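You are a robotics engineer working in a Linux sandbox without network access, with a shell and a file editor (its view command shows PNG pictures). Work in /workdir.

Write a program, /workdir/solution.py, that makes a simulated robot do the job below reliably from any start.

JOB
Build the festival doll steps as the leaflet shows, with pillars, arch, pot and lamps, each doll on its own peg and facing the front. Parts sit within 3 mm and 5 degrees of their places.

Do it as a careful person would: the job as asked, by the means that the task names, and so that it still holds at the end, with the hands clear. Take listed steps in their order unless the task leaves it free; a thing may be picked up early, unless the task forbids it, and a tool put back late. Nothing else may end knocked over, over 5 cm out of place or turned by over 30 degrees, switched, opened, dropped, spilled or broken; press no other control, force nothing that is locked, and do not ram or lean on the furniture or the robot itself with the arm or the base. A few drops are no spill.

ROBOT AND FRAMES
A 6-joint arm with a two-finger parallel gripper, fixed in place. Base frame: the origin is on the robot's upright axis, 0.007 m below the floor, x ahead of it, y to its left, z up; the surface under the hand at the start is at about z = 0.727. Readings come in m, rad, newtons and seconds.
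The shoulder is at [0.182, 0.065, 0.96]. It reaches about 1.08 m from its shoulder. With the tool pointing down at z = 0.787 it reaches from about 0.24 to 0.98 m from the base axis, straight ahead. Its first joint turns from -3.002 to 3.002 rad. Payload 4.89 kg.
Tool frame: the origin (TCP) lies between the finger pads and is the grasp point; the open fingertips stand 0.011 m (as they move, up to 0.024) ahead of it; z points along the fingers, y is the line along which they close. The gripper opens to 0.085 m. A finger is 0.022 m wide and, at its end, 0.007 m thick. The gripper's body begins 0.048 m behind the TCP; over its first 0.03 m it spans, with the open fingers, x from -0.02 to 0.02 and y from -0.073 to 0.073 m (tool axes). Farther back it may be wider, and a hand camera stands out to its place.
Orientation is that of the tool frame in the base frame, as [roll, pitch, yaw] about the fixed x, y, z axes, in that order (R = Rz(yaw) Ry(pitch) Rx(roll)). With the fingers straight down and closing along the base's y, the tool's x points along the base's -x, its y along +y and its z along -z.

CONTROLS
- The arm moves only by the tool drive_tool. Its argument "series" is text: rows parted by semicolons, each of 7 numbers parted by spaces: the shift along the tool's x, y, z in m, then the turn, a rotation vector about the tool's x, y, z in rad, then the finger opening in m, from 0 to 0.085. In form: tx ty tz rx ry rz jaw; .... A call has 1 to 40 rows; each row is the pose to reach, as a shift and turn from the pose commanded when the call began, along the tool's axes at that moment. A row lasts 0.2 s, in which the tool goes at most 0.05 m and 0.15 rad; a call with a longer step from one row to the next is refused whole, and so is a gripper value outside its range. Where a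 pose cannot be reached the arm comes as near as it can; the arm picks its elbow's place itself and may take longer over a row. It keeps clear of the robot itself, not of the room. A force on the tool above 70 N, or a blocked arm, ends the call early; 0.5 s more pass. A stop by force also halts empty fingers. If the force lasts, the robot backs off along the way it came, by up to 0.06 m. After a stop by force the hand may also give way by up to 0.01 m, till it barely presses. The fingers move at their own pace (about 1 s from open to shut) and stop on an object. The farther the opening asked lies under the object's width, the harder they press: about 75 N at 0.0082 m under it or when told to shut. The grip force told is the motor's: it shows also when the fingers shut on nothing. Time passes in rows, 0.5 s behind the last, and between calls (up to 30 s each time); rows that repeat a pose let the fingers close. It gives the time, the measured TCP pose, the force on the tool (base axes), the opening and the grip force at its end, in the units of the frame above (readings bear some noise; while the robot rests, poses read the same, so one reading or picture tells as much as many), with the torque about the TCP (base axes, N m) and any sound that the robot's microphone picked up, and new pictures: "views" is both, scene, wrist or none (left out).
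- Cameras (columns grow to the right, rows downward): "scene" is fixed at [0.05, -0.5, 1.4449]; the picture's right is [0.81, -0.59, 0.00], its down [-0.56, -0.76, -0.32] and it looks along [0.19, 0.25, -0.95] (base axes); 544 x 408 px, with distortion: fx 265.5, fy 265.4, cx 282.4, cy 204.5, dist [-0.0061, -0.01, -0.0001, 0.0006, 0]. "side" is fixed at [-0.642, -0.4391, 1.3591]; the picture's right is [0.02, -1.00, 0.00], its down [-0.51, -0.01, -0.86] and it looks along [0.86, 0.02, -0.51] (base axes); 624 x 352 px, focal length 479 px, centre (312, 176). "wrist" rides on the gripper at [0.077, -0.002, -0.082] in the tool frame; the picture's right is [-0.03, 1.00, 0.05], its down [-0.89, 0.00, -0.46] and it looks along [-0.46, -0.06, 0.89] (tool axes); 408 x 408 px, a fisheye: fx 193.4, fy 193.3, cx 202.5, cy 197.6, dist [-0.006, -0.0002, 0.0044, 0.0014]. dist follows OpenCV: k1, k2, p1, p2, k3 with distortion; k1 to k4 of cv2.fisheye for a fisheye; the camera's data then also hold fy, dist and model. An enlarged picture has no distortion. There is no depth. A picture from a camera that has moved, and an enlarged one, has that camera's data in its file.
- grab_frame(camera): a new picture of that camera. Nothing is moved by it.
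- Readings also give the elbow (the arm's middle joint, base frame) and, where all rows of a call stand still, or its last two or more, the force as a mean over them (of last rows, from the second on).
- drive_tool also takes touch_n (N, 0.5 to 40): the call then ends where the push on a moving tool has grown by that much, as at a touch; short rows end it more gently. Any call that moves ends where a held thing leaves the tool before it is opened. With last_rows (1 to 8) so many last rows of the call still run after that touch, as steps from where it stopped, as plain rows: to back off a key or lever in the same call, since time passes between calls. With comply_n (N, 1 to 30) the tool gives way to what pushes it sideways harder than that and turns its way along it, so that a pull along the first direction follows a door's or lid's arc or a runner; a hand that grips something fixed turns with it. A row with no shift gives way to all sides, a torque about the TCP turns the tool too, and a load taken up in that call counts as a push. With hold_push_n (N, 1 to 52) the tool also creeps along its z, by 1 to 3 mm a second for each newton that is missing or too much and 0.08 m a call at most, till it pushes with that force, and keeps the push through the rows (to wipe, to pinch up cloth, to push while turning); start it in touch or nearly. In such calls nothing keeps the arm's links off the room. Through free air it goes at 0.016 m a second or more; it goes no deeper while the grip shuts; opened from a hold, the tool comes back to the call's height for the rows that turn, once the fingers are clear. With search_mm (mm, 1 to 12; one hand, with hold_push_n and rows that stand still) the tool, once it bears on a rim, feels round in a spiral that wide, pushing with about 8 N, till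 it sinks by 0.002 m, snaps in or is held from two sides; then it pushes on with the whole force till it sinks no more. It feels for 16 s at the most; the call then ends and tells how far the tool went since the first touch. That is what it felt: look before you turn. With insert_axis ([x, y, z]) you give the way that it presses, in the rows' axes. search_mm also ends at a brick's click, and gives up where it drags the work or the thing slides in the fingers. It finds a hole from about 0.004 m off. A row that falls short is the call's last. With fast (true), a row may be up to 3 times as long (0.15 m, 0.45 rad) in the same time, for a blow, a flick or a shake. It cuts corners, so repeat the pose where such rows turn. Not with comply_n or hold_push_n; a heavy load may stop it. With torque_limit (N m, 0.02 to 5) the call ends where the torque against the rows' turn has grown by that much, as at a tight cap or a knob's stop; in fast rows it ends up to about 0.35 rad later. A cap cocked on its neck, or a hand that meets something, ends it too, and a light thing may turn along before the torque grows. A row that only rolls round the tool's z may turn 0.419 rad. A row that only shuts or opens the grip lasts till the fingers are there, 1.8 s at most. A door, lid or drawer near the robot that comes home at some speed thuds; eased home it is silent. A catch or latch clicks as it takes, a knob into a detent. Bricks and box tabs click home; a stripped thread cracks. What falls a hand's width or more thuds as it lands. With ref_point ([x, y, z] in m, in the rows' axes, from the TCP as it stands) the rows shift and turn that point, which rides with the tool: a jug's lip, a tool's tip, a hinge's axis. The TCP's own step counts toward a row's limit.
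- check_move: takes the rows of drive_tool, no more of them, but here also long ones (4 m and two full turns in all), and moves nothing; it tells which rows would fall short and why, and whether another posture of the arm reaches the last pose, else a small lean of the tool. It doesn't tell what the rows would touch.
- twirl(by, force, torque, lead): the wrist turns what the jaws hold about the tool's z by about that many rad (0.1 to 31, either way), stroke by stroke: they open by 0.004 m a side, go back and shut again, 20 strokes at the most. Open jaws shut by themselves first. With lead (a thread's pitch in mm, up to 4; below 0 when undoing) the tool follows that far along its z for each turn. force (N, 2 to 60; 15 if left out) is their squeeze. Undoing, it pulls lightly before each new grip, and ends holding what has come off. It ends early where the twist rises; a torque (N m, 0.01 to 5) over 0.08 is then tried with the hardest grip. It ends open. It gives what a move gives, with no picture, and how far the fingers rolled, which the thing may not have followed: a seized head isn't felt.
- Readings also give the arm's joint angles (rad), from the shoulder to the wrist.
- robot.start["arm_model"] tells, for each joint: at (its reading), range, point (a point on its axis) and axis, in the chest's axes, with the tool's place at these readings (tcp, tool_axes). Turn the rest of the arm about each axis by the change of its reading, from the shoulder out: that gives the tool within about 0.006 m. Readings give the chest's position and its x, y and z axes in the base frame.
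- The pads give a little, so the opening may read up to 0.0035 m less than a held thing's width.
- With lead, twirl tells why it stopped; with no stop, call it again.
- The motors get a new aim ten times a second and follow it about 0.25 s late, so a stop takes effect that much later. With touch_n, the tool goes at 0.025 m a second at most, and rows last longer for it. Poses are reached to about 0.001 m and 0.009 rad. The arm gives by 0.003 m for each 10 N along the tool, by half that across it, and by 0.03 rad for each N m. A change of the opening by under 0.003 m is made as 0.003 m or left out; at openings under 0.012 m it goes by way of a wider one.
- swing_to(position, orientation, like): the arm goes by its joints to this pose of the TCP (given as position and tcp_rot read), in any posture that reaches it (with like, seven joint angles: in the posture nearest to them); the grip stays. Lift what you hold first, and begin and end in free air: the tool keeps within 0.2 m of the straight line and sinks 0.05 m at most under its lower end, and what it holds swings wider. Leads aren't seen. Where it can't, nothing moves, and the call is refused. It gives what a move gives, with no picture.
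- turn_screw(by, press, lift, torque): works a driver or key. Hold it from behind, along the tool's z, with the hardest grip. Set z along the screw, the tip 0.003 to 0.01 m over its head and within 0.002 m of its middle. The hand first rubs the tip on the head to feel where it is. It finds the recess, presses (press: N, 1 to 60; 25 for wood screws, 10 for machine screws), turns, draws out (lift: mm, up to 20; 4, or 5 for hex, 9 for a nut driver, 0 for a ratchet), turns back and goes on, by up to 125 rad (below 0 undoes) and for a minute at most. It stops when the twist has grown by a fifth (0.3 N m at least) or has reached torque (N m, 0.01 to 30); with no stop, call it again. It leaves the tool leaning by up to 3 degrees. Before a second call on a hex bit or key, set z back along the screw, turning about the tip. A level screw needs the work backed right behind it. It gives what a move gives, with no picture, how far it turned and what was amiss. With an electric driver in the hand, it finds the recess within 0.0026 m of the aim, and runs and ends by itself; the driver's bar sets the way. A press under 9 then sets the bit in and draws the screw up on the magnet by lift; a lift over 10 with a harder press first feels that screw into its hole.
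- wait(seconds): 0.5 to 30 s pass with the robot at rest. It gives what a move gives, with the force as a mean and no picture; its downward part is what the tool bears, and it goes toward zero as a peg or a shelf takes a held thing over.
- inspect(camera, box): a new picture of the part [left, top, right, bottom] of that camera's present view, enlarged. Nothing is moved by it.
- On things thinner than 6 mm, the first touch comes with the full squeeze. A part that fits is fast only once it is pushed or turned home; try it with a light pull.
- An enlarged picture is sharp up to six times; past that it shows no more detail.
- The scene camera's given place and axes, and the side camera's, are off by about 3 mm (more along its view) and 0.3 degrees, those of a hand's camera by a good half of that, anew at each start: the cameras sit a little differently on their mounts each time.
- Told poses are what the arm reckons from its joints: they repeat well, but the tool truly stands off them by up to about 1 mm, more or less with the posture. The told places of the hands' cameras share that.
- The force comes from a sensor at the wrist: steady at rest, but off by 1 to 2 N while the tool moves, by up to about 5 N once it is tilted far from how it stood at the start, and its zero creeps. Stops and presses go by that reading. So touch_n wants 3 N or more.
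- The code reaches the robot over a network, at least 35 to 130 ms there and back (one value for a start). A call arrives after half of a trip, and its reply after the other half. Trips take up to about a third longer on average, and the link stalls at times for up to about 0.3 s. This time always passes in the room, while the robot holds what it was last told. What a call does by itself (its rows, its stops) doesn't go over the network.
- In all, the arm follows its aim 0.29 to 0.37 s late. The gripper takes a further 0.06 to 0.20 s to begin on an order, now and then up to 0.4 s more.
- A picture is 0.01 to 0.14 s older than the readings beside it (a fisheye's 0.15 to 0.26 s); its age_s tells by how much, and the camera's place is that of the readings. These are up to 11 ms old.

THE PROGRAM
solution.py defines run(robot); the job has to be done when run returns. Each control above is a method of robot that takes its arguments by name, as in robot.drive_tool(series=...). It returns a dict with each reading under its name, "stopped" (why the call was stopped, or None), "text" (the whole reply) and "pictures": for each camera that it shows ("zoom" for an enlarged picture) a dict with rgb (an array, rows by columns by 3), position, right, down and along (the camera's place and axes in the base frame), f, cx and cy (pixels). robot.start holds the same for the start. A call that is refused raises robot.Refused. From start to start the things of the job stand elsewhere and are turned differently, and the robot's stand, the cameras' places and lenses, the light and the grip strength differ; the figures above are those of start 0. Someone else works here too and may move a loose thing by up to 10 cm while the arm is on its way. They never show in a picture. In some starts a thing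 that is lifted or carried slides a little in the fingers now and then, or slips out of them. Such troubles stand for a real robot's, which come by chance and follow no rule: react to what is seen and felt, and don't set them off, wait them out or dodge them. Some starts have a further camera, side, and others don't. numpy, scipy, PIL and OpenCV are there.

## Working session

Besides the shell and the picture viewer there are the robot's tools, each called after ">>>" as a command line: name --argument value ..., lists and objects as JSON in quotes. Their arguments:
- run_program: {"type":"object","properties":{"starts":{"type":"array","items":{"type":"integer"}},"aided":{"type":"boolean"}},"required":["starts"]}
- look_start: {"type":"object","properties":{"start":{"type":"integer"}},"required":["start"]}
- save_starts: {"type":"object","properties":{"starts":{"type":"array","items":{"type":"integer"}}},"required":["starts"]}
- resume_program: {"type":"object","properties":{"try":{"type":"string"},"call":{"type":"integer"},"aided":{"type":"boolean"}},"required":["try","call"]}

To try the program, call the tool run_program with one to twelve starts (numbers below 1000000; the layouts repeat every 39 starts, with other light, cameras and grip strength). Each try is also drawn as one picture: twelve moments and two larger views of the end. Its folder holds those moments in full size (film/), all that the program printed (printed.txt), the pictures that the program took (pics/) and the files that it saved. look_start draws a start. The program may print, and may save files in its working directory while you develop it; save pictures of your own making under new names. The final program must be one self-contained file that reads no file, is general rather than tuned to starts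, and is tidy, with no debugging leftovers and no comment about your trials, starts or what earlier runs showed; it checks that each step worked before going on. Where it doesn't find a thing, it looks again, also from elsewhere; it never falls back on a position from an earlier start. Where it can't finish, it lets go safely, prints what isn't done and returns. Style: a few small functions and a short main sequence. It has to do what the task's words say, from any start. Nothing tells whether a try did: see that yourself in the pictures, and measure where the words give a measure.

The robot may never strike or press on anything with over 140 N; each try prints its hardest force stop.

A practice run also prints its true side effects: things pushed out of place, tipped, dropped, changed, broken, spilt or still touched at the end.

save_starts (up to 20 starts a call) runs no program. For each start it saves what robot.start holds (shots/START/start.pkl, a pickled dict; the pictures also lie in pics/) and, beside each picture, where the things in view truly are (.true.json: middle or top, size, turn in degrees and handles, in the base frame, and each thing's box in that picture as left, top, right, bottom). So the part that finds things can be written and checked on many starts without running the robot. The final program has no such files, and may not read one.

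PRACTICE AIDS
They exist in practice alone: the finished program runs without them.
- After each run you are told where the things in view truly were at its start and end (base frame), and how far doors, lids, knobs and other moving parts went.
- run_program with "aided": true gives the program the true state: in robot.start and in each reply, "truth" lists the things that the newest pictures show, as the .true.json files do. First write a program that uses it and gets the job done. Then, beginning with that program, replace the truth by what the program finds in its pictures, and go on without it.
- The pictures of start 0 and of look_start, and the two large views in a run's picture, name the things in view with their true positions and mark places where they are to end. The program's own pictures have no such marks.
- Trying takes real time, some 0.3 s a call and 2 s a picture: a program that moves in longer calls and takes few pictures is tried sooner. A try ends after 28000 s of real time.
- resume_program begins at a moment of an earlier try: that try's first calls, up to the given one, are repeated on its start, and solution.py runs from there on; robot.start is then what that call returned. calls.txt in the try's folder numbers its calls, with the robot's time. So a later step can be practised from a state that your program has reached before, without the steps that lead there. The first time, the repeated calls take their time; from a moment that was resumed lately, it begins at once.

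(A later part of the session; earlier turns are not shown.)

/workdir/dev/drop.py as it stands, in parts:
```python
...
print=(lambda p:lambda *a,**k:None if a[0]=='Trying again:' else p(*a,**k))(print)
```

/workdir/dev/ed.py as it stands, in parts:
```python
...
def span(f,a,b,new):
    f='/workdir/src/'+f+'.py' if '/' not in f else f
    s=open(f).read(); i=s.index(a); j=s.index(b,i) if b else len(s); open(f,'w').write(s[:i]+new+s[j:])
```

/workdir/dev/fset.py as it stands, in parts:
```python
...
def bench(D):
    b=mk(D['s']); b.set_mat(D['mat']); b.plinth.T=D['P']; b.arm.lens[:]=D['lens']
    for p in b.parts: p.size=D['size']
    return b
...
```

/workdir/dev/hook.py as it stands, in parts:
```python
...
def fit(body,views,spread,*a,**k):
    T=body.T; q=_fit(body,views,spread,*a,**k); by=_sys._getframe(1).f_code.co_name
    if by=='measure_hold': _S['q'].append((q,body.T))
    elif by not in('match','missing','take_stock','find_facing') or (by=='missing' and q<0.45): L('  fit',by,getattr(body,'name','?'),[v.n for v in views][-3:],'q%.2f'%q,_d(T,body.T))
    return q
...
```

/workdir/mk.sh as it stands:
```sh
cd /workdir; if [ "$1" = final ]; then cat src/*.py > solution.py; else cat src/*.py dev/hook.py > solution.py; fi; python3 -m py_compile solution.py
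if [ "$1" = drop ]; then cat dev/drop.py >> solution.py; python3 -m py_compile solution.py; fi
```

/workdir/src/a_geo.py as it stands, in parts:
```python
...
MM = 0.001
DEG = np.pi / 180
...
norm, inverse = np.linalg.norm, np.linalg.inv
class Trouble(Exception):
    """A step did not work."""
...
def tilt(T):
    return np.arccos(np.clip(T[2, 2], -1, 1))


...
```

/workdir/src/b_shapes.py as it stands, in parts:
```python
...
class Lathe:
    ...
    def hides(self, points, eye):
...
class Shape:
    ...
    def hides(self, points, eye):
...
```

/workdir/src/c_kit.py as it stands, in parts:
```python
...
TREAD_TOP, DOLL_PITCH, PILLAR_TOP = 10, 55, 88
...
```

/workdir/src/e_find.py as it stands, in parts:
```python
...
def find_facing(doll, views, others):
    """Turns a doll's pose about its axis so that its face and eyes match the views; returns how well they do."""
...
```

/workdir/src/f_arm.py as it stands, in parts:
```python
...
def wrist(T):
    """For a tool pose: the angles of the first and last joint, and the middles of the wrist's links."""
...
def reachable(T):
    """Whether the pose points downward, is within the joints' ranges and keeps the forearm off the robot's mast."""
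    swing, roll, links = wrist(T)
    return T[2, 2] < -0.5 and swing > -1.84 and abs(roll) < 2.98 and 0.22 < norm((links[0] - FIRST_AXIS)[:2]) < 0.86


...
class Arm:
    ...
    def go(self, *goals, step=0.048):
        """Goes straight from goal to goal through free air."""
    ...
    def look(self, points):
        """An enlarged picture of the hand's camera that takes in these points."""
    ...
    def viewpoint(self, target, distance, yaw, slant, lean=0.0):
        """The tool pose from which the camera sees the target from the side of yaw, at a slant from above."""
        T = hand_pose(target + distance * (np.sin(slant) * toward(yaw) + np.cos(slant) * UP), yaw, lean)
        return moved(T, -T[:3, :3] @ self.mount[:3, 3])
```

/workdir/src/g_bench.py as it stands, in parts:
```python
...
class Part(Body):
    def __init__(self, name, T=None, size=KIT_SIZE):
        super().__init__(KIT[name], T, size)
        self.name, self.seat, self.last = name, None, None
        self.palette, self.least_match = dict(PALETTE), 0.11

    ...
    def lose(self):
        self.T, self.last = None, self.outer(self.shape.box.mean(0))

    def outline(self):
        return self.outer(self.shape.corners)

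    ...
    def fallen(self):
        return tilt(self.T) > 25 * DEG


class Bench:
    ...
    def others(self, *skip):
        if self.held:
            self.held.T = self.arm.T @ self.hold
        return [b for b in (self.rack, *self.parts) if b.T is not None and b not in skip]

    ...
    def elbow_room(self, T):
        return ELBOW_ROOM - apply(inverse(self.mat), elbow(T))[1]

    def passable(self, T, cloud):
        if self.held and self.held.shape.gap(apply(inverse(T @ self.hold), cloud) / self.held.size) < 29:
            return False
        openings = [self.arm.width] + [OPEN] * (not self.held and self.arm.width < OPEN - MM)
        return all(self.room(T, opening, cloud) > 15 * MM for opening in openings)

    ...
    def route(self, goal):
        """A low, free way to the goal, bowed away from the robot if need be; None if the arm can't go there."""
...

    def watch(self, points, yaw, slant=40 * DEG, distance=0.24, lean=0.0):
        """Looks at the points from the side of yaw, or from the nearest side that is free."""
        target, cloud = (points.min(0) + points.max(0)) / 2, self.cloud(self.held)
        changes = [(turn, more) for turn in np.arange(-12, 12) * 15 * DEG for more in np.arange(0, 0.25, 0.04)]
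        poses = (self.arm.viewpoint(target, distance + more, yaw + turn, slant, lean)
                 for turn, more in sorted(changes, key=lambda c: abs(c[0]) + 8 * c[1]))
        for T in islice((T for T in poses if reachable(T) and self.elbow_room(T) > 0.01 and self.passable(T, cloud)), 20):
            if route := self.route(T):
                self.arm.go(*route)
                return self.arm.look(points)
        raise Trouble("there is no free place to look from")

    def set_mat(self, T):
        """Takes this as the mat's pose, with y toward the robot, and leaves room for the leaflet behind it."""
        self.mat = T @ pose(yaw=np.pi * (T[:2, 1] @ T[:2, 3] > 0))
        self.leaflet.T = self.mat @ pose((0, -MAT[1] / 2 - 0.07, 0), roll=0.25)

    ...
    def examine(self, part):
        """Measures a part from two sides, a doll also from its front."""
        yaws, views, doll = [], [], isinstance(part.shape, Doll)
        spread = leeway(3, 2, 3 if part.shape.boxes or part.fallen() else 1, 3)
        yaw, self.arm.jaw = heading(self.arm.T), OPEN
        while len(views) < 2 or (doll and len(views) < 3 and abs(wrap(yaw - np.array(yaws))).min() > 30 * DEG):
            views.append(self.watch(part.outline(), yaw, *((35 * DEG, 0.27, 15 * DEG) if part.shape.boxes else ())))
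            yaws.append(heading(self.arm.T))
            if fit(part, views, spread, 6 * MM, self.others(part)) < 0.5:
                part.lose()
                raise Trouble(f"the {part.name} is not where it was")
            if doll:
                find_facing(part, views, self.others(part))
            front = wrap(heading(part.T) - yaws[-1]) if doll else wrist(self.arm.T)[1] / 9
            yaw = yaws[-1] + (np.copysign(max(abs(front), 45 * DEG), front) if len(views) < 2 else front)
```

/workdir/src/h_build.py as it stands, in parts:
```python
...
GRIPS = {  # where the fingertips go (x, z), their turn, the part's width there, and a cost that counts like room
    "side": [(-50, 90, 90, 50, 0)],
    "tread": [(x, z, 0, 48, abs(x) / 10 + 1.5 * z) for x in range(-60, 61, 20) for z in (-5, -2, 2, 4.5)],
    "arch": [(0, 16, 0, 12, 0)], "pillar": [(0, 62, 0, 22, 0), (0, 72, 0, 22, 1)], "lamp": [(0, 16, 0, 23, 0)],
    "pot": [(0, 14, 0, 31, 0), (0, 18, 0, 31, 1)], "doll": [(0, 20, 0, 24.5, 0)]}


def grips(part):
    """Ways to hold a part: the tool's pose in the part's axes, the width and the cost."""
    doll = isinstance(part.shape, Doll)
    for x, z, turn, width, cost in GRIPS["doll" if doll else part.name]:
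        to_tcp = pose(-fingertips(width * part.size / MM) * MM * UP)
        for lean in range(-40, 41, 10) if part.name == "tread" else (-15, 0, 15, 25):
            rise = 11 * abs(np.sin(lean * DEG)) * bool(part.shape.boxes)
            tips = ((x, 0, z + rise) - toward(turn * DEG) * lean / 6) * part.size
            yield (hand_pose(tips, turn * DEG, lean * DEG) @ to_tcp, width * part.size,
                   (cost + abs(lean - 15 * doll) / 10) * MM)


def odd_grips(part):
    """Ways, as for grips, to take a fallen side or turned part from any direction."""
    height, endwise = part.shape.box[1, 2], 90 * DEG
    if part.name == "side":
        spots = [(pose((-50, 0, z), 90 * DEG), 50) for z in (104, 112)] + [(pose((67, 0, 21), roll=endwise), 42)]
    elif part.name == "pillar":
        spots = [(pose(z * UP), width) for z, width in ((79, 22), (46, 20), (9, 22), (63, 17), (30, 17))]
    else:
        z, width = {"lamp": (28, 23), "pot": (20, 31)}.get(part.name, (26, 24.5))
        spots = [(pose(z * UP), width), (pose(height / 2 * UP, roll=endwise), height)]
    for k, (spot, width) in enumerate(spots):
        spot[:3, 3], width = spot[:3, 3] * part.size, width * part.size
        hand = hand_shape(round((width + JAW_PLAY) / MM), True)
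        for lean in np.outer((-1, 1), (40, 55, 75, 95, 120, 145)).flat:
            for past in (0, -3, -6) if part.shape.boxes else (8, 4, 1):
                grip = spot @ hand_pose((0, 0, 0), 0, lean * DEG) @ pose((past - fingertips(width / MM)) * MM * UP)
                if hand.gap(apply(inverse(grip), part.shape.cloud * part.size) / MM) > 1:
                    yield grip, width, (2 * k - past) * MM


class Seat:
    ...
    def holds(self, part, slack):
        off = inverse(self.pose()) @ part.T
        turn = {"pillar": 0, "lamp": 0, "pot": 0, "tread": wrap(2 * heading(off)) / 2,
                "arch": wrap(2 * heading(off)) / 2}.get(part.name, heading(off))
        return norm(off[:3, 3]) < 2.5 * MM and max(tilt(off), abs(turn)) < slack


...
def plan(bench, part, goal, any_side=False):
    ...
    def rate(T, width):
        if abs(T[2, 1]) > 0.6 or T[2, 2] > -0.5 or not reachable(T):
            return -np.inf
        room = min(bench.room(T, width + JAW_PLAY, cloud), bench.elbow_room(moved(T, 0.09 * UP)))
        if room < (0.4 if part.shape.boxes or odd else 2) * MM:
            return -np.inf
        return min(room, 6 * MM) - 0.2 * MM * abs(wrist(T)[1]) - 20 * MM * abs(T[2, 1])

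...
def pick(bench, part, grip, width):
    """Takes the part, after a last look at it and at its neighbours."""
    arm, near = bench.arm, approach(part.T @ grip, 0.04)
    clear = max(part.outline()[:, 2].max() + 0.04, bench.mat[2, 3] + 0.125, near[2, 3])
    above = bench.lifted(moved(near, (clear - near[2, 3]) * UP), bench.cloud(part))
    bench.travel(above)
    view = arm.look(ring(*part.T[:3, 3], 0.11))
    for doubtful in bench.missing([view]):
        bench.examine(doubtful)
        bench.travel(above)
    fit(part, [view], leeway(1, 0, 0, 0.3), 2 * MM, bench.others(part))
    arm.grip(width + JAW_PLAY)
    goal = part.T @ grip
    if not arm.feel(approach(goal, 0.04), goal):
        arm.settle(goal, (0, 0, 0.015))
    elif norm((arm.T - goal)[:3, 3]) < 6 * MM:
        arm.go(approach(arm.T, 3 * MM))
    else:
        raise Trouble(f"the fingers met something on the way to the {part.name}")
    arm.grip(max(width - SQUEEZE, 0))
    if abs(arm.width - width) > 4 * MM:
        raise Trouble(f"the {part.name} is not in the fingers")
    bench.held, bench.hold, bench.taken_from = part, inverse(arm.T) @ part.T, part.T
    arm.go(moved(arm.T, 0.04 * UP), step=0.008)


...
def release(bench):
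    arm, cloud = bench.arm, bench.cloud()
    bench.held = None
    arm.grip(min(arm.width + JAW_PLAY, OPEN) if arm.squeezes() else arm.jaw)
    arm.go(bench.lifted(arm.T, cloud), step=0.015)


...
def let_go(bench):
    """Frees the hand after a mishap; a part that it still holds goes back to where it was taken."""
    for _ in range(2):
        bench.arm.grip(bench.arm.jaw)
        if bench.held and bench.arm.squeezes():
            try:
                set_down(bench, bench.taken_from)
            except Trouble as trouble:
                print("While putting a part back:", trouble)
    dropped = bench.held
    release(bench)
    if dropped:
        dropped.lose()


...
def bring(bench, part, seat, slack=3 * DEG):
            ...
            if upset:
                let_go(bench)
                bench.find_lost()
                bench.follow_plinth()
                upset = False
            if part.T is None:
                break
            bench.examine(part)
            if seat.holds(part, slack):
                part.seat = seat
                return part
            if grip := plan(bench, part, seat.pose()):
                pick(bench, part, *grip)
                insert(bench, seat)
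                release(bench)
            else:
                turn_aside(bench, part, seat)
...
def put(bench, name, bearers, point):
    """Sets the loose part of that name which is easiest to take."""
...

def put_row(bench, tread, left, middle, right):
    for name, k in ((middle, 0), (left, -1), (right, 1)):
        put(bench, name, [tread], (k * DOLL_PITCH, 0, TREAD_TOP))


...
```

```bash
cd /workdir && cat src/d_see.py src/e_find.py
```

```text
# ---------------------------------------------------------------- fitting models to pictures

class Body:
    """A shape at a pose; size is the metres that one of the shape's units measures."""

    def __init__(self, shape, T=None, size=MM):
        self.shape, self.T, self.size = shape, T, size

    def outer(self, points):
        return apply(self.T, np.asarray(points) * self.size)

    def inner(self, points):
        return apply(inverse(self.T), points) / self.size

    def hides(self, points, eye):
        return self.shape.hides(self.inner(points), self.inner(eye))


class View:
    """An enlarged (pinhole) picture; lens holds the corrections to the camera's told place, axes and focus."""

    def __init__(self, picture, lens=None, hand=None):
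        self.rgb = cv2.GaussianBlur(picture["rgb"].astype(np.float32), (0, 0), 0.7)
        self.told = np.eye(4)
        axes = np.stack([picture[k] for k in ("right", "down", "along")], 1)
        self.told[:3, :3], self.told[:3, 3] = Rotation.from_matrix(axes).as_matrix(), picture["position"]
        self.told_f, self.centre, self.hand = picture["f"], np.array([picture["cx"], picture["cy"]]) - 0.5, hand
        self.correct(np.zeros(7) if lens is None else lens)

    def correct(self, lens):
        self.T = self.told @ moved(np.eye(4), lens[:3], lens[3:6])
        self.f, self.eye = self.told_f * (1 + lens[6]), self.T[:3, 3]

    def project(self, points):
        c = (points - self.eye) @ self.T[:3, :3]
        return self.centre + self.f * c[..., :2] / np.maximum(c[..., 2:], 1e-3)

    def shows(self, points, others=()):
        uv = self.project(points)
        seen = ((uv > 3) & (uv < np.array(self.rgb.shape[1::-1]) - 4)).all(-1)
        for body in [*others, self.hand]:
            if body is not None and seen.any():
                seen[seen] = ~body.hides(points[seen], self.eye)
        return seen


def sample(image, uv):
    """The image's values at an array of pixel positions."""
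    flat = np.asarray(uv, np.float32).reshape(-1, 2)
    rows = np.pad(flat, ((0, 1024 - len(flat) % 1024), (0, 0))).reshape(-1, 1024, 2)
    out = cv2.remap(image, rows, None, cv2.INTER_LINEAR, borderMode=cv2.BORDER_REPLICATE)
    return out.reshape(-1, *image.shape[2:])[:len(flat)].reshape(*np.shape(uv)[:-1], *image.shape[2:])


def edges_across(view, uv, normal, reach):
    """For each point, the places along its normal (in pixels) where the colour jumps, and how plainly."""
    steps = np.arange(-reach - 2, reach + 3)
    line = uv[:, None] + steps[:, None] * normal[:, None]
    along = normal[:, None, ::-1] * [1, -1]
    colour = sum(sample(view.rgb, line + k * along) for k in (-1.5, 0, 1.5)) / 3
    jump = norm(colour[:, 2:] - colour[:, :-2], axis=-1)
    a, b, c = jump[:, :-2], jump[:, 1:-1], jump[:, 2:]
    peak = (b > a) & (b >= c)
    contrast = b / (colour[:, 2:-2].max(-1) + 40)
    places = steps[2:-2] + peak * 0.5 * (c - a) / np.maximum(2 * b - a - c, 1e-6)
    return places, peak * contrast ** 2 / (contrast ** 2 + 0.08 ** 2)


class Traces:
    """A body's visible edges in one view, with the picture's edges beside them (in m)."""

    def __init__(self, body, view, others, reach):
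        points, tangents = body.shape.edges(body.inner(view.eye))
        seen = view.shows(body.outer(points), others)
        self.view, self.points = view, points[seen]
        there = body.outer(self.points)
        self.uv = view.project(there)
        self.normal = unit(view.project(body.outer(self.points + tangents[seen])) - self.uv)[:, ::-1] * [1, -1]
        self.pixel = ((there - view.eye) @ view.T[:3, 2]) ** 2 / norm(there - view.eye, axis=1) / view.f
        if len(there):
            pixels = int(np.clip(reach / np.median(self.pixel), 3, 60))
            places, self.plain = edges_across(view, self.uv, self.normal, pixels)
            self.places = places * self.pixel[:, None]

    def shifts(self, body):
        return ((self.view.project(body.outer(self.points)) - self.uv) * self.normal).sum(1) * self.pixel

    def pull(self, shifts, slack):
        """Where the nearby edges draw each point, and how surely (0 to 1)."""
        slack = np.maximum(slack, 0.6 * self.pixel)[:, None]
        w = self.plain * np.exp(-0.5 * ((self.places - shifts[:, None]) / slack) ** 2)
        total = w.sum(1) + 1e-12
        return (w * self.places).sum(1) / total, 1.25 * total / (total + 0.25)


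def leeway(across, up, tip, turn):
    """A spread for fit, from mm and degrees."""
    return [across * MM, across * MM, up * MM, tip * DEG, tip * DEG, turn * DEG]


def fit(body, views, spread, reach=4 * MM, others=(), lens=None):
    """Lays the body's edges on those in the views and returns the share of them that are there.

    spread tells how far each figure may be off: x, y, z and three turns in the body's axes, then, when
    the camera is being calibrated, the body's size and the seven figures of the lens.
    """
    spread = np.array(spread, float)
    spread[5] *= bool(body.shape.boxes)
    T, size, first_lens = body.T, body.size, np.copy(lens)
    free = np.eye(len(spread))[spread > 0] * spread

    def take(x):
        d = x @ free
        body.T = T @ moved(np.eye(4), d[:3], d[3:6])
        if lens is not None:
            body.size, lens[:] = size * (1 + d[6]), first_lens + d[7:]
            for view in views:
                view.correct(lens)

    x, sure = np.zeros(len(free)), [0.0]
    for wide, narrow in ((reach / 2, reach / 6), (reach / 5, 0.3 * MM), (0.4 * MM, 0.25 * MM)):
        traces = [t for t in (Traces(body, view, others, 2.5 * wide) for view in views) if len(t.points)]
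        if sum(len(t.points) for t in traces) < 25:
            return 0.0
        slopes = []
        for step in np.eye(len(x)) * 0.01:
            take(x + step)
            slopes.append([t.shifts(body) / 0.01 for t in traces])
        slopes = [np.stack(s, 1) for s in zip(*slopes)]
        J, dx = np.vstack(slopes), np.zeros(len(x))
        for slack in np.geomspace(wide, narrow, 10):
            goal, sure = map(np.concatenate, zip(*(t.pull(s @ dx, slack) for t, s in zip(traces, slopes))))
            JW = J.T * sure / (2.5 * slack) ** 2
            dx = np.linalg.solve(JW @ J + np.eye(len(x)), JW @ goal - x)
        x = x + dx
        take(x)
    return float(np.mean(sure))


# ---------------------------------------------------------------- finding things

TABLE_Z, MAT, KIT_SIZE = 0.73, np.array([0.77, 0.32]), 0.96 * MM
PALETTE = {
    "red": (128, 47, 51), "green": (48, 88, 54), "blue": (44, 58, 94), "yellow": (125, 98, 46),
    "pink": (124, 65, 88), "orange": (128, 65, 47), "white": (160, 148, 140), "purple": (77, 52, 90),
    "gold": (145, 112, 58), "brass": (160, 130, 75), "silver": (125, 112, 105), "mirror": (58, 62, 80),
    "leaf": (50, 100, 65), "bud": (120, 82, 56), "head": (52, 46, 44), "ivory": (145, 122, 105),
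    "scarlet": (160, 66, 62), "wood": (160, 116, 85)}


def tone(rgb):
    """Two hues and the brightness, on a log scale."""
    c = np.log(np.asarray(rgb, np.float32) + 12)
    return np.stack([c[..., 0] - c[..., 1], c[..., 2] - c[..., 1], c.max(-1)], -1)


def mat_likeness(rgb):
    red, blue, _ = np.moveaxis(tone(rgb), -1, 0)
    return np.clip((blue - red) / 0.2, 0, 1) * (red < 0.08) * (blue > -0.05)


def likeness(rgb, wanted):
    """How like the wanted colours these are, from 0 to 1."""
    off = (tone(rgb) - tone(wanted)) / (0.2, 0.24, 0.5)
    return 1 / (1 + (off ** 2).sum(-1) / 6) ** 3


def seen_colours(body, views, others):
    """The colours that the views show on the body where it faces them, and the names of its own colours there."""
    points, normals, names = body.shape.skin
    colours, named = [np.empty((0, 3))], [names[:0]]
    for view in views:
        eye = body.inner(view.eye)
        seen = (unit(eye - points) * normals).sum(1) > 0.3
        seen[seen] = ~body.shape.hides(points[seen], eye) & view.shows(body.outer(points[seen]), others)
        if seen.any():
            colours.append(sample(view.rgb, view.project(body.outer(points[seen]))))
            named.append(names[seen])
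    return np.vstack(colours), np.concatenate(named)


def colour_match(part, views, others):
    colours, names = seen_colours(part, views, others)
    return sum(likeness(colours[names == name], part.palette[name]).sum() for name in set(names)) / (len(names) + 1)


def squared_slopes(rgb):
    """The picture's slopes as complex numbers, squared so that an edge counts alike whichever side is lighter."""
    return ((cv2.Sobel(rgb, -1, 1, 0) + 1j * cv2.Sobel(rgb, -1, 0, 1)) ** 2).sum(-1)


class Survey:
    """A patch of the table, seen in some views, in which shapes are sought at all places and turns."""

    def __init__(self, views, T, extent, cell=1.5 * MM):
        self.views, self.T, self.cell, self.fields = views, T, cell, {}
        x, y = np.meshgrid(*(np.arange(-e / 2, e / 2, cell) for e in extent))
        self.grid = apply(T, np.stack([x, y, 0 * x], -1)).astype(np.float32)
        self.padded = [fft.next_fast_len(n + 64) for n in x.shape]

    def mean(self, height, measure):
        """A measure of the pictures as they look from above at a height, averaged over the views."""
        points, total, count = self.grid + np.float32(height * UP), 0, 0
        for view in self.views:
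            seen = view.shows(points[::4, ::4]).repeat(4, 0).repeat(4, 1)[:len(points), :points.shape[1]]
            total, count = total + seen * measure(sample(view.rgb, view.project(points))), count + seen
        return total / np.maximum(count, 1)

    def bare_spots(self):
        bare = ndimage.median_filter(self.mean(0, mat_likeness), 3) > 0.3
        return self.grid[::10, ::10][ndimage.distance_transform_edt(bare)[::10, ::10] * self.cell > 0.022]

    def field(self, level):
        """The spectrum of the edge directions at a height in mm."""
        def directions(rgb):
            g = squared_slopes(rgb) / (4 * (rgb.mean(-1) + 50)) ** 2
            return g / (abs(g) + 0.12 ** 2)

        if level not in self.fields:
            self.fields[level] = fft.fft2(self.mean(level * MM, directions).astype(np.complex64), self.padded)
        return self.fields[level]

    def sweep(self, body, rest, yaws, count):
        """The likeliest poses of a body that lies as rest tells."""
        lying = Body(body.shape, rest, body.size)
        points, tangents = body.shape.edges(lying.inner(100 * UP))
        points, tangents = lying.outer(points), tangents @ rest[:3, :3].T
        level = abs(tangents[:, 2]) < 0.6
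        spot, way = points[level, :2] @ [1, 1j] / self.cell, unit(tangents[level, :2]) @ [1j, -1]
        heights = np.round(points[level, 2] / (4 * MM)) * 4
        rows, columns = self.grid.shape[:2]
        best, turn = np.zeros((2, rows, columns), np.float32)
        for yaw in yaws:
            at, spectrum = np.round(spot * np.exp(1j * yaw)), 0
            for height in np.unique(heights):
                stencil, k = np.zeros(self.padded, np.complex64), heights == height
                np.add.at(stencil, (at[k].imag.astype(int), at[k].real.astype(int)), way[k] ** 2 * np.exp(2j * yaw))
                spectrum = spectrum + self.field(height) * fft.fft2(stencil).conj()
            score = fft.ifft2(spectrum).real[:rows, :columns] / len(spot)
            turn[score > best], best = yaw, np.maximum(best, score)
        skin, _, names = body.shape.skin
        height = lying.outer(skin[names == body.shape.colour])[:, 2].mean()
        colour = ndimage.uniform_filter(self.mean(height, lambda rgb: likeness(rgb, body.palette[body.shape.colour])), 15)
        peaks = np.argwhere((best == ndimage.maximum_filter(best, int(0.02 / self.cell))) & (best > 0.05))
        peaks = sorted(map(tuple, peaks), key=lambda k: -best[k] * (colour[k] + 0.1))[:count]
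        return [pose(self.grid[k], heading(self.T) + turn[k]) @ rest for k in peaks]


class Clues:
    """What in one view may belong to a lost body: its colour, and the edges that no known thing accounts for."""

    def __init__(self, body, view, others):
        edges = cv2.Canny(np.uint8(110 * np.log1p(view.rgb / 30)), 20, 40, L2gradient=True)
        for known in others:
            for uv in Traces(known, view, [b for b in others if b is not known], MM).uv.round().astype(int):
                cv2.circle(edges, uv.tolist(), 2, 0, -1)
        slant = np.angle(-squared_slopes(view.rgb))
        gaps = [cv2.distanceTransform(np.uint8((edges == 0) | (abs(wrap(slant - k * np.pi / 4)) > 0.7)), cv2.DIST_L2, 3)
                for k in range(8)]
        self.view, self.gaps = view, np.pad(gaps, ((0, 0), (1, 1), (1, 1)), constant_values=99)
        self.colour = np.pad(cv2.blur(likeness(view.rgb, body.palette[body.shape.colour]), (7, 7)), 1)
        skin, _, names = body.shape.skin
        spots, middle = skin[names == body.shape.colour], body.shape.box.mean(0)
        self.spots = (spots[::len(spots) // 11] - middle) * 0.8 * body.size
        self.bits = (body.shape.aspects - middle) * body.size

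    def rate(self, R, middles, blur):
        """How well the body would fit at each of many turns and places."""
        sight = (((self.view.eye - middles)[:, None] @ R)[:, 0] @ SIGHTS.T).argmax(1)
        points = np.hstack([self.bits[sight], np.broadcast_to(self.spots, (len(R), *self.spots.shape))])
        uv = self.view.project(points @ R.transpose(0, 2, 1) + middles[:, None])
        du, dv = np.moveaxis(uv[:, 40:80] - uv[:, :40], -1, 0)
        u, v = np.moveaxis(np.clip(uv + 1.5, 0, np.array(self.colour.shape[::-1]) - 1).astype(int), -1, 0)
        way = np.round(np.arctan2(dv, du) * 8 / np.pi).astype(int)
        along, across = (1 / (1 + (self.gaps[(way + k) % 8, v[:, :40], u[:, :40]] / blur) ** 2) for k in (0, 4))
        return (along - across / 2).mean(1) * (0.2 + self.colour[v[:, 80:], u[:, 80:]].mean(1))


def hunt(body, views, others, ground, count=64000):
    """The likeliest poses of a body that may lie anyhow on these points: chance poses, bettered and thinned out."""
    rng, clues = np.random.default_rng(), [Clues(body, view, others) for view in views]
    middle, (x, y, z) = body.shape.box.mean(0), np.ptp(body.shape.box, axis=0) * body.size / 2

    def rate(R, middles, blur):
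        return np.concatenate([sum(c.rate(R[k:k + 1000], middles[k:k + 1000], blur) for c in clues)
                               for k in range(0, len(R), 1000)])

    R = Rotation.random(count, rng).as_matrix()
    height = (R[:, 2] @ (middle - body.shape.corners).T).max(1) * body.size
    low = np.argsort(height)[(count * rng.random(count) ** 3).astype(int)]
    R, middles = R[low], rng.choice(ground, count) + height[low, None] * UP
    for keep, blur in ((2000, 1), (1200, 0.7), (800, 0.5), (500, 0.3), (300, 0.2)):
        blur *= 10 if body.shape.boxes else 6
        scores = rate(R, middles, blur)
        for _ in range(20):
            order = np.argsort(-scores)
            kinds = np.hstack([middles / 0.015, R[..., 2] * 1.5, R[..., 0] * bool(body.shape.boxes)]).round()
            best = order[np.sort(np.unique(kinds[order] @ rng.random(9), return_index=True)[1])[:keep]]
            shift, turn = rng.normal(size=(2, len(best), 3)) * rng.random((2, len(best), 1)) * blur * MM
            new = (R[best] @ Rotation.from_rotvec(1.5 * turn / np.hypot((y, x, x), (z, z, y))).as_matrix(),
                   middles[best] + shift)
            R, middles, scores = (np.concatenate([a[best], b]) for a, b in zip((R, middles, scores), (*new, rate(*new, blur))))
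    found = []
    for k in np.argsort(-scores):
        near = [j for j in found if norm(middles[k] - middles[j]) < 0.015]
        if len(near) < 4 and all(norm(R[k, :, 2] - R[j, :, 2]) > 0.5 for j in near):
            found.append(k)
    return [moved(pose(middles[k]), turn=Rotation.from_matrix(R[k]).as_rotvec()) @ pose(-middle * body.size)
            for k in found[:24]]


def find_mat(views):
    """The rough pose of the blue mat, with x along it."""
    survey = Survey(views, pose((0.3, 0, TABLE_Z)), (1.8, 2.2), 0.01)
    blue = survey.mean(0, mat_likeness).astype(np.float32)
    y, x = np.mgrid[-0.5:0.505:0.01, -0.5:0.505:0.01]
    found = []
    for yaw in np.arange(0, np.pi, 2 * DEG):
        p = (x + 1j * y) * np.exp(-1j * yaw)
        out = np.maximum(abs(p.real) - MAT[0] / 2, abs(p.imag) - MAT[1] / 2)
        inside, around = (out < 0) & (out > -0.07), (out > 0) & (out < 0.04)
        score = cv2.filter2D(blue, -1, inside / inside.sum() - around / around.sum(), borderType=cv2.BORDER_CONSTANT)
        found.append((score.max(), pose(survey.grid.reshape(-1, 3)[score.argmax()], yaw)))
    return max(found, key=lambda f: f[0])[1]


def find_facing(doll, views, others):
    """Turns a doll's pose about its axis so that its face and eyes match the views; returns how well they do."""
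    radius = 9.4
    yaw, z = np.meshgrid(np.arange(0, 360, 0.25) * DEG, np.arange(-2.5, 4.9, 0.25))
    arc, head = abs(wrap(yaw)) * radius, toward(yaw) * np.sqrt(radius ** 2 - z ** 2)[..., None] + UP * z[..., None]
    face = np.clip(np.min([13 - arc, 4.15 - z, np.hypot(arc - 3.85, z - 0.5) - 1.3], 0) / 0.4, -1, 1)
    score, total, points = np.zeros(yaw.shape[1]), 1, head + UP * doll.shape.head
    for view in views:
        twin = Body(doll.shape, doll.T, doll.size)
        fit(twin, [view], leeway(0.5, 0, 1, 0), MM, others)
        weight = np.maximum((unit(twin.inner(view.eye) - points) * unit(head)).sum(-1) - 0.35, 0)
        weight *= view.shows(twin.outer(points), others)
        if weight.any():
            light = tone(sample(view.rgb, view.project(twin.outer(points))))[..., 2]
            skin = np.clip((light - np.percentile(light[weight > 0], 4) - 0.4) / 0.3, -1, 1) * weight
            score, total = score + fft.irfft((fft.rfft(skin) * fft.rfft(face).conj()).sum(0)), total + weight.sum()
    doll.T = doll.T @ pose(yaw=yaw[0, score.argmax()])
    return float(score.max() / total)
```

```bash
cd /workdir && cat src/f_arm.py; cat dev/hook.py dev/sum.py dev/ed.py dev/drop.py
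```

```text
# ---------------------------------------------------------------- the arm

OPEN, FIRST_AXIS, LINK_RADII = 0.085, np.array([0.06, 0, 0.96]), (0.06, 0.06, 0.065, 0.075, 0.09)


def hand_pose(at, yaw, lean=0.0):
    """The tool pointing down, with its camera on the side of yaw and leaning that way."""
    return pose(at, yaw, lean, np.pi)


def wrist(T):
    """For a tool pose: the angles of the first and last joint, and the middles of the wrist's links."""
    last = T[:3, 3] - 0.242 * T[:3, 2]
    x, y, _ = last - FIRST_AXIS
    swing = np.arctan2(y, x) - np.arcsin(min(0.134 / np.hypot(x, y), 1))
    across = toward(swing + np.pi / 2)
    back = unit(np.cross(across, T[:3, 2]))
    roll = np.arctan2(np.cross(back, T[:3, 0]) @ T[:3, 2], back @ T[:3, 0])
    links = np.array([(0, 0), (0.06, 0), (0.12, 0), (0.1, -0.07), (0.1, -0.14)]) @ [back, across]
    return swing, roll, last + links


def elbow(T):
    """Where the upper arm ends at a tool pose, as seen from above."""
    swing, _, links = wrist(T)
    out, high = (links[-1] - FIRST_AXIS) @ np.transpose([toward(swing), UP])
    far = np.hypot(out, high)
    rise = np.arctan2(high, out) + np.arccos(min((0.425 ** 2 - 0.392 ** 2 + far ** 2) / (0.85 * far), 1))
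    return FIRST_AXIS + 0.425 * np.cos(rise) * toward(swing) + 0.134 * toward(swing + np.pi / 2)


def reachable(T):
    """Whether the pose points downward, is within the joints' ranges and keeps the forearm off the robot's mast."""
    swing, roll, links = wrist(T)
    return T[2, 2] < -0.5 and swing > -1.84 and abs(roll) < 2.98 and 0.22 < norm((links[0] - FIRST_AXIS)[:2]) < 0.86


def way(A, B, step):
    """Poses on the straight way from A to B, turning the way round that the last joint allows."""
    (swing_a, roll_a, _), (swing_b, roll_b, _) = wrist(A), wrist(B)
    by_joints = (swing_b - swing_a) - (roll_b - roll_a)
    yaw = UP * (by_joints + wrap(heading(B) - heading(A) - by_joints))
    shift, lean = B[:3, 3] - A[:3, 3], turn_between(A, moved(B, turn=-yaw))
    n = int(max(norm(shift) / step, (norm(yaw) + norm(lean)) / 0.14)) + 1
    return [moved(moved(A, shift * t, lean * t), turn=yaw * t) for t in np.arange(1, n + 1) / n]


def in_steps(change, step):
    return np.fix(change / step + 0.42 * np.sign(change)) * step


class Arm:
    def __init__(self, robot):
        self.robot, self.jaw, self.lens = robot, OPEN, np.zeros(7)
        self.read(robot.start)
        self.fisheye = View(robot.start["pictures"]["wrist"])
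        self.mount = inverse(self.T) @ self.fisheye.T

    def read(self, reply):
        self.T, self.width = pose(reply["position"], *reply["tcp_rot"][::-1]), reply["width"]
        self.force = np.array(reply["ft_force"])
        return reply.get("stopped")

    def series(self, origin, poses):
        rows, turn = [], np.zeros(3)
        for step in inverse(origin) @ poses:
            short = turn_between(np.eye(4), step)
            turn = min(short, short - 2 * np.pi * unit(short), key=lambda t: norm(t - turn))
            rows.append(" ".join(f"{value:.6f}" for value in (*step[:3, 3], *turn, self.jaw)))
        return "; ".join(rows)

    def rows(self, goals, step=0.048):
        return [T for A, B in zip((self.T, *goals), goals) for T in way(A, B, step)]

    def can_go(self, *goals):
        poses = self.rows(goals)
        series = self.series(self.T, poses[::-(len(poses) // 40 + 1)][::-1])
        return "would fall short" not in self.robot.check_move(series=series)

    def drive(self, poses, **options):
        """Runs through the poses; returns why the arm stopped short, if it did."""
        origin = self.T
        while poses:
            turns = np.cumsum([norm(turn_between(A, B)) for A, B in zip([origin, *poses], poses[:40])])
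            n = int((turns < 3).sum())
            stopped = self.read(self.robot.drive_tool(series=self.series(origin, poses[:n]), **options))
            if stopped and "left the tool" in stopped:
                raise Trouble("the part slipped out of the fingers")
            if stopped:
                return stopped
            origin, poses = poses[n - 1], poses[n:]
        return None

    def go(self, *goals, step=0.048):
        """Goes straight from goal to goal through free air."""
        stopped = self.drive(self.rows(goals, step) + [goals[-1]] * 2)
        if stopped:
            raise Trouble(f"the arm stopped: {stopped}")
        if norm(self.force) > 15:
            raise Trouble("the hand met something")
        if norm((goals[-1] - self.T)[:3, 3]) > 0.01 or norm(turn_between(self.T, goals[-1])) > 0.05:
            raise Trouble("the arm fell short of its goal")

    def settle(self, goal, point=(0, 0, 0)):
        """Brings a point of the tool as near to where it is at the goal as the arm's steps (1 mm, 0.5 degrees) allow."""
        for _ in range(3):
            turned = moved(self.T, turn=in_steps(turn_between(self.T, goal), 0.5 * DEG))
            aim = moved(turned, in_steps(apply(goal, point) - apply(turned, point), MM))
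            if not np.allclose(aim, self.T):
                self.go(aim, step=0.01)

    def feel(self, *goals, force=6, step=4 * MM):
        """Goes slowly from goal to goal, or until the tool meets that force."""
        return self.drive(self.rows(goals, step), touch_n=force)

    def press(self, depth):
        """Goes down until the held part bears, giving way to the chamfers that it meets."""
        floor = self.T[2, 3] - depth
        self.feel(moved(self.T, -(depth + 4 * MM) * UP), force=4, step=MM)
        for _ in range(3):
            z = self.T[2, 3]
            if z > floor + MM:
                self.drive(way(self.T, moved(self.T, (floor - 4 * MM - z) * UP), 0.5 * MM), touch_n=15, comply_n=1)
            if self.T[2, 3] > z - 0.7 * MM:
                return

    def grip(self, opening):
        self.jaw = opening
        self.drive([self.T] * 3)

    def squeezes(self):
        return self.width > self.jaw + 2.5 * MM

    def look(self, points):
        """An enlarged picture of the hand's camera that takes in these points."""
        c = apply(inverse(self.T @ self.mount), points)
        flat = np.clip(c[:, :2] / np.maximum(c[:, 2:], 0.01), -1, 1)
        half = np.clip(0.55 * np.ptp(flat, axis=0).max(), 0.17, 0.85)
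        ends = np.clip((flat.min(0) + flat.max(0)) / 2, half - 1, 1 - half) + [[-half], [half]]
        box = self.fisheye.centre + self.fisheye.f * np.arctan(norm(ends, axis=1))[:, None] * unit(ends)
        reply = self.robot.inspect(camera="wrist", box=box.round().astype(int).ravel().tolist())
        return View(reply["pictures"]["zoom"], self.lens, Body(hand_shape(round(self.width / MM)), self.T))

    def viewpoint(self, target, distance, yaw, slant, lean=0.0):
        """The tool pose from which the camera sees the target from the side of yaw, at a slant from above."""
        T = hand_pose(target + distance * (np.sin(slant) * toward(yaw) + np.cos(slant) * UP), yaw, lean)
        return moved(T, -T[:3, :3] @ self.mount[:3, 3])




# ======== development logging
import pickle as _pk, time as _tm, sys as _sys, traceback as _tb
_log=open('log.txt','w',buffering=1); _S=dict(clock=0,calls=0,views=0,b=None); _t0=_tm.time(); _rec=open('rec.pkl','wb')
def L(*a): print('%d/%.0f'%(_S['calls'],_S['clock']),*a,file=_log)
def _f(v,k=1): return '['+' '.join('%.*f'%(k,x) for x in np.ravel(v))+']'
def _d(A,B):
    D=inverse(A)@B; return _f(D[:3,3]/MM)+_f(turn_between(np.eye(4),D)/DEG)
_vi=View.__init__
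def _nvi(s,p,lens=None,hand=None):
    _vi(s,p,lens,hand); s.n=_S['views']=_S['views']+1
    if hand is not None:
        b=_S['b']; q={k:v for k,v in p.items() if k!='rgb'}; q['png']=cv2.imencode('.png',p['rgb'])[1]
        _pk.dump(dict(n=s.n,p=q,lens=lens.copy(),T=hand.T,w=b.arm.width,call=_S['calls'],truth=_S.get('truth'),by=_sys._getframe(2).f_code.co_name+'<'+_sys._getframe(3).f_code.co_name,mat=b.mat,rack=b.rack.T,size=b.plinth.size,
            hold=b.hold,held=b.parts.index(b.held) if b.held else None,parts=[(x.name,x.T,bool(x.seat)) for x in b.parts]),_rec); _rec.flush()
View.__init__=_nvi
_fit=fit
def fit(body,views,spread,*a,**k):
    T=body.T; q=_fit(body,views,spread,*a,**k); by=_sys._getframe(1).f_code.co_name
    if by=='measure_hold': _S['q'].append((q,body.T))
    elif by not in('match','missing','take_stock','find_facing') or (by=='missing' and q<0.45): L('  fit',by,getattr(body,'name','?'),[v.n for v in views][-3:],'q%.2f'%q,_d(T,body.T))
    return q
_ff=find_facing
def find_facing(doll,views,others):
    T=doll.T; q=_ff(doll,views,others); L('  facing',doll.name,'q%.2f'%q,'d%.1f'%(heading(inverse(T)@doll.T)/DEG),'yaw %.1f'%(wrap(heading(doll.T)+np.pi/2)/DEG)); return q
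_feel=Arm.feel
def _nfeel(s,*a,**k):
    T=s.T; F=s.force; goal=a[-1]; r=_feel(s,*a,**k); _S['first']=s.T; by=_sys._getframe(1).f_code.co_name
    if r and by!='press': L('  feel',by,'%.1f'%((goal-T)[2,3]/MM),'went',_f((s.T-T)[:3,3]/MM),'F',_f(s.force-F))
    return r
Arm.feel=_nfeel
_press=Arm.press
def _npress(s,d):
    T=s.T; F=s.force; _press(s,d); seat=_sys._getframe(1).f_locals.get('seat'); b=_S['b']
    if seat: L('  insert from',_d(seat.pose(),T@b.hold),'first %.1f'%((inverse(seat.pose())@_S['first']@b.hold)[2,3]/MM),'to',_f((inverse(seat.pose())@s.T@b.hold)[:3,3]/MM),'F',_f(s.force-F))
    else: L('  press %.1f'%(d/MM),'went',_f((s.T-T)[:3,3]/MM))
Arm.press=_npress
_holds=Seat.holds
def _nholds(s,p,*a):
    r=_holds(s,p,*a)
    if norm((s.pose()-p.T)[:3,3])<0.03: L('SEATED' if r else 'NOT SEATED',p.name,_f((inverse(s.pose())@p.T)[:3,3]/MM),'tilt %.1f'%(tilt(p.T)/DEG),'turn %.1f'%(heading(inverse(s.pose())@p.T)/DEG))
    return r
Seat.holds=_nholds
_pick=pick
def pick(b,p,G,w):
    L('PICK',p.name,_sys._getframe(1).f_code.co_name,'yaw %.0f lean %.0f'%(heading(G)/DEG,-np.arcsin(G[2,0])/DEG),_f(G[:3,3]/MM,0),'room %.1f'%(b.room(p.T@G,w+JAW_PLAY,b.cloud(p))/MM))
    _pick(b,p,G,w); L('  width %.1f'%(b.arm.width/p.size))
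_mh=measure_hold
def measure_hold(b,*a):
    H=b.hold; _S['q']=[]; v=_mh(b,*a); Q=[q for q,T in _S['q'][::2]]
    L('  hold',b.held.name,[v.n],'q0 %.2f qz %.2f qf %.2f'%(Q[0],max(Q[1:7]),max(Q[7:])),'final q%.2f'%[q for q,T in _S['q'] if T is b.held.T][-1],_f((b.hold-H)[:3,3]/MM),_f(turn_between(H,b.hold)/DEG)); return v
_id=Bench.identify
def _nid(s,G,V,sp):
    lost=s.lost(); _id(s,G,V,sp)
    if _sys._getframe(1).f_code.co_name=='search': L('SEARCH',[v.n for v in V][:1],*[p.name+('?' if p.T is None else '%s tilt %.0f m%.2f'%(_f(p.outer(p.shape.box.mean(0)),3),tilt(p.T)/DEG,s.match(p,V,sp))) for p in lost])
Bench.identify=_nid
_bi=Bench.__init__
def _nbi(s,r): _S['b']=s; _bi(s,r)
Bench.__init__=_nbi
def _ti(s,m): Exception.__init__(s,m); L('TROUBLE',m,'<'.join(f.name for f in _tb.extract_stack()[-2:-7:-1]))
Trouble.__init__=_ti
class _Rob:
    def __init__(s,r): s._r=r; s.start=r.start; s.Refused=r.Refused
    def __getattr__(s,n):
        def call(**k):
            o=getattr(s._r,n)(**k); _S['calls']+=1; _S['clock']=o.get('clock',_S['clock']); _S['truth']=o.get('truth')
            odd={a:b for a,b in o.items() if b and isinstance(b,str) and a!='text' and 'hardest' not in a and 'so far' not in a and n!='inspect'}
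            if odd and not(k.get('touch_n') and 'as much as was asked' in odd.get('stopped','') and len(odd)<3): L('  !',n,str(odd)[:230])
            return o
        return call
_run=run
def run(robot):
    _run(_Rob(robot)); print('real %.0f s, cpu %.0f s, %d views'%(_tm.time()-_t0,_tm.process_time(),_S['views']))
import sys,re,glob
for d in sys.argv[1:]:
  for f in sorted(glob.glob(f'/workdir/runs/{d}/log.txt')):
    out=[]
    for l in open(f):
        t=l.split()
        if 'PICK' in l: out.append('\n'*0+'| %s %s%s'%(t[0].split('/')[0],t[2],'' if t[3]=='bring' else '('+t[3]+')'))
        elif 'insert from' in l: m=re.search(r'first (\S+) to \[\S+ \S+ (\S+)\]',l); out.append('.' if float(m[1])<2 else m[1]+'>'+m[2])
        elif 'SEARCH' in l or 'INJECT' in l: out.append(' '.join(t[1:]))
        elif ' feel ' in l: out.append('FEEL-'+t[2])
        elif 'NOT SEATED' in l: out.append('NOT'+l.split('NOT SEATED')[1].strip('\n').replace(t[3],''))
        elif 'TROUBLE' in l: out.append('TROUBLE@'+t[0].split('/')[0]+':'+' '.join(t[2:-1])[:90])
        elif '! drive' in l and "{'stops so far" not in l and 'as much as was asked' not in l: out.append('!'+l.split('! drive_tool')[1][:110].strip())
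        elif ' hold ' in l:
            m=re.search(r'final q(\S+) \[(.*?)\] \[(.*?)\]',l); a=[abs(float(x)) for x in (m[2]+' '+m[3]).split()]
            if max(a)>2.5: out.append('slid[%s][%s]'%(m[2],m[3]))
    print('==',f.split('/')[-2],' '.join(out))
def sub(f,a,b):
    f='/workdir/src/'+f+'.py' if '/' not in f else f
    s=open(f).read(); assert s.count(a)==1,(f,a,s.count(a)); open(f,'w').write(s.replace(a,b,1))
def span(f,a,b,new):
    f='/workdir/src/'+f+'.py' if '/' not in f else f
    s=open(f).read(); i=s.index(a); j=s.index(b,i) if b else len(s); open(f,'w').write(s[:i]+new+s[j:])
# ---- development: injected drops
import random as _rn
_PD=dict(side=.2,tread=.15,arch=.1,pillar=.25); _tr=Bench.travel
def _ntr(s,goal):
    p=s.held
    if p and _sys._getframe(1).f_code.co_name=='insert' and not hasattr(p,'tried'):
        p.tried=1
        if _rn.random()<_PD.get(p.name,.4):
            a=s.arm; rows=a.rows(s.route(goal)); k=_rn.randint(3,min(len(rows)-1,36)); rows+=[rows[-1]]*3; j=a.jaw
            A=a.series(a.T,rows[:k+3]).split(';'); a.jaw=min(a.width+.012,OPEN); B=a.series(a.T,rows[:k+3]).split(';')
            a.read(a.robot.drive_tool(series=';'.join(A[:k]+B[k:]))); a.jaw=j
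            L('INJECT',p.name,'%d/%d'%(k,len(rows)-3)); raise Trouble('slip')
    _tr(s,goal)
Bench.travel=_ntr
_br=bring
def bring(b,p,seat,*a):
    try: return _br(b,p,seat,*a)
    except Trouble as t:
        if p.name in('side','tread','pillar'): raise
        print("GIVEN UP (test hook skips it)",t); let_go(b); p.seat=seat
        if p.T is None: p.T=pose((2,2,0))
def check(b): pass
print=(lambda p:lambda *a,**k:None if a[0]=='Trying again:' else p(*a,**k))(print)
```

```bash
cd /workdir && cp -r src src_030 && cat > dev/e40.py <<'EOF'
from dev.ed import *
sub('h_build','''    "pot": [(0, 14, 0, 31, 0), (0, 18, 0, 31, 1)], "doll": [(0, 20, 0, 24.5, 0)]}''',
'''    "pot": [(0, 14, 0, 31, 0), (0, 18, 0, 31, 1)],
    **dict.fromkeys(("red", "green", "blue", "yellow", "pink", "orange"), [(0, 20, 0, 24.5, 0)]),
    **dict.fromkeys(("white", "purple"), [(0, 5, 0, 30, 0), (0, 7, 0, 30, 3), (0, 20, 0, 24.5, 8)])}''')
sub('h_build','GRIPS["doll" if doll else part.name]','GRIPS[part.name]')
sub('h_build','''get(part.name, (26, 24.5))''','''get(part.name, (12, 2 * part.shape.box[1, 0]))''')
sub('h_build','(40, 55, 75, 95, 120, 145)','(43, 56, 68, 90, 115, 140)')
sub('h_build','else (8, 4, 1):','else (8, 5, 2):')
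sub('h_build','if abs(T[2, 1]) > 0.6 or T[2, 2] > -0.5 or not reachable(T):','if abs(T[2, 1]) > 0.6 or not reachable(T):')
sub('f_arm','''    swing, roll, links = wrist(T)
    return T[2, 2] < -0.5 and swing > -1.84''','''    if tilt(T) < 110 * DEG:
        return False
    swing, roll, links = wrist(T)
    return swing > -1.84''')
sub('h_build','''def put_row(bench, tread, left, middle, right):
    for name, k in ((middle, 0), (left, -1), (right, 1)):
        put(bench, name, [tread], (k * DOLL_PITCH, 0, TREAD_TOP))
''','''def put_row(bench, tread, *names):
    """Fills a tread's pegs, named from left to right; what needs the widest grip goes first."""
    for name in sorted(names, key=lambda name: -GRIPS[name][0][3] - (name == names[1])):
        put(bench, name, [tread], ((names.index(name) - 1) * DOLL_PITCH, 0, TREAD_TOP))
''')
sub('g_bench','''        self.name, self.seat, self.last = name, None, None
''','''        self.name, self.seat, self.last, self.dropped = name, None, None, False
''')
sub('h_build','''    dropped = bench.held
    release(bench)
    if dropped:
        dropped.lose()
''','''    part = bench.held
    release(bench)
    if part:
        part.dropped = True
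        part.lose()
''')
sub('h_build','''    bench.held, bench.hold, bench.taken_from = part, inverse(arm.T) @ part.T, part.T
''','''    bench.held, bench.hold, bench.taken_from, part.dropped = part, inverse(arm.T) @ part.T, part.T, False
''')
sub('h_build','if seat.holds(part, slack):','if seat.holds(part, slack) and not part.dropped:')
span('g_bench','    def watch(','    def set_mat','''    def watch(self, points, yaw, slant=40 * DEG, distance=0.24, lean=0.0, screens=()):
        """Looks at the points from the side of yaw, or from the nearest side that is free and not behind a screen."""
        def usable(T):
            return (reachable(T) and self.elbow_room(T) > 0.01 and self.passable(T, cloud)
                    and not any(body.hides(target[None], (T @ self.arm.mount)[:3, 3]) for body in screens))

        target, cloud = (points.min(0) + points.max(0)) / 2, self.cloud(self.held)
        changes = product(np.arange(-12, 12) * 15 * DEG, np.arange(0, 0.25, 0.04))
        poses = (self.arm.viewpoint(target, distance + more, yaw + turn, slant, lean)
                 for turn, more in sorted(changes, key=lambda c: abs(c[0]) + 8 * c[1]))
        for T in islice(filter(usable, poses), 20):
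            if route := self.route(T):
                self.arm.go(*route)
                return self.arm.look(points)
        raise Trouble("there is no free place to look from")

''')
sub('g_bench','''            views.append(self.watch(part.outline(), yaw, *((35 * DEG, 0.27, 15 * DEG) if part.shape.boxes else ())))
''','''            if part.shape.boxes:
                views.append(self.watch(part.outline(), yaw, 35 * DEG, 0.27, 15 * DEG))
            else:
                views.append(self.watch(part.outline(), yaw, (28 if part.fallen() else 40) * DEG, screens=others))
''')
sub('g_bench','''        yaws, views, doll = [], [], isinstance(part.shape, Doll)
''','''        yaws, views, others, doll = [], [], self.others(part), isinstance(part.shape, Doll)
''')
sub('g_bench','if fit(part, views, spread, 6 * MM, self.others(part)) < 0.5:','if fit(part, views, spread, 6 * MM, others) < 0.5:')
sub('g_bench','find_facing(part, views, self.others(part))','find_facing(part, views, others)')
EOF
python3 -m dev.e40 && sh mk.sh && cat py && ls shots/0 shots/0/pics; ls runs | tail -30
```

```text
#!/bin/sh
cd /workdir; PYTHONPATH=/workdir:$PYTHONPATH exec python3 "$@"
shots/0:
pics
start.pkl

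shots/0/pics:
000_scene.json
000_scene.png
000_scene.true.json
000_side.json
000_side.png
000_side.true.json
000_wrist.json
000_wrist.png
000_wrist.true.json
027_start121
027_start123
027_start125
027_start127
027_start128
027_start129
027_start131
027_start132
027_start135
027_start137
027_start138
027_start48
028_start127
028_start129
028_start137
028_start140
028_start141
028_start48
029_start143
029_start144
029_start146
029_start147
029_start149
029_start151
030_start129
030_start138
030_start140
030_start141
030_start154
030_start155
```

View /workdir/start0/pics/000_scene.png

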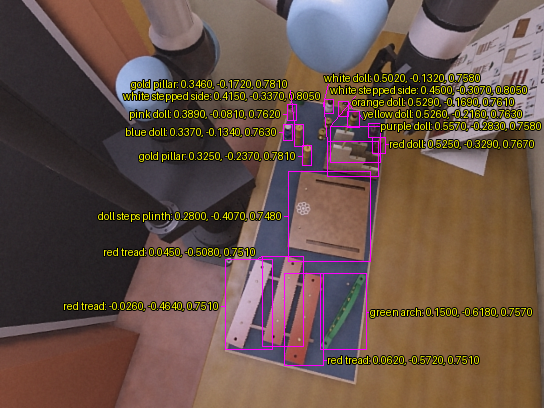

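```bash
cd /workdir && ls dev v | tr '\n' ' '; grep -il leaflet dev/*.py | head -20; ls runs | head -20 | tr '\n' ' '; python3 -c "
import json;d=json.load(open('shots/0/pics/000_scene.true.json'));print(str(d)[:600])"
```

```text
dev: base.py drop.py drops.py e40.py ed.py err.py face.py fset.pkl fset.py geom.py hook.py hset.pkl layouts.pkl lib.py mont.py moves.py noroom.pkl ortho0.py p1.py p2.py p3.py show.py slides.py sum.py t1.py t10.py t11.py t12.py t13.py t14.py t15.py t16.py t17.py t18.py t19.py t2.py t20.py t21.py t3.py t4.py t5.py t6.py t7.py t8.py t9.py tones.pkl tune.py util.py  v: a.png a1.png a2.png b.png c.png d.png scenes0.png scenes1.png 003_start1 004_start1 005_start15 005_start2 005_start23 005_start30 005_start38 005_start40 006_start16 007_start16 008_start16 009_start0 009_start12 009_start17 009_start22 009_start3 009_start35 009_start5 009_start9 010_start3 {'time_s': 0.0, 'things': [{'name': 'doll steps plinth', 'centre': [0.28, -0.407, 0.748], 'size': [0.223, 0.2, 0.024], 'yaw': -137.0, 'tilt': 0, 'foot_top_z': [0.735, 0.76], 'box': [288, 171, 370, 261]}, {'name': 'white stepped side', 'centre': [0.415, -0.337, 0.805], 'size': [0.009, 0.139, 0.139], 'yaw': 41.0, 'tilt': 0, 'foot_top_z': [0.735, 0.875], 'box': [327, 141, 378, 176]}, {'name': 'white stepped side', 'centre': [0.45, -0.307, 0.805], 'size': [0.009, 0.139, 0.139], 'yaw': 41.0, 'tilt': 0, 'foot_top_z': [0.735, 0.875], 'box': [330, 126, 380, 162]}, {'name': 'red tread', 'centre': [-0.0
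```

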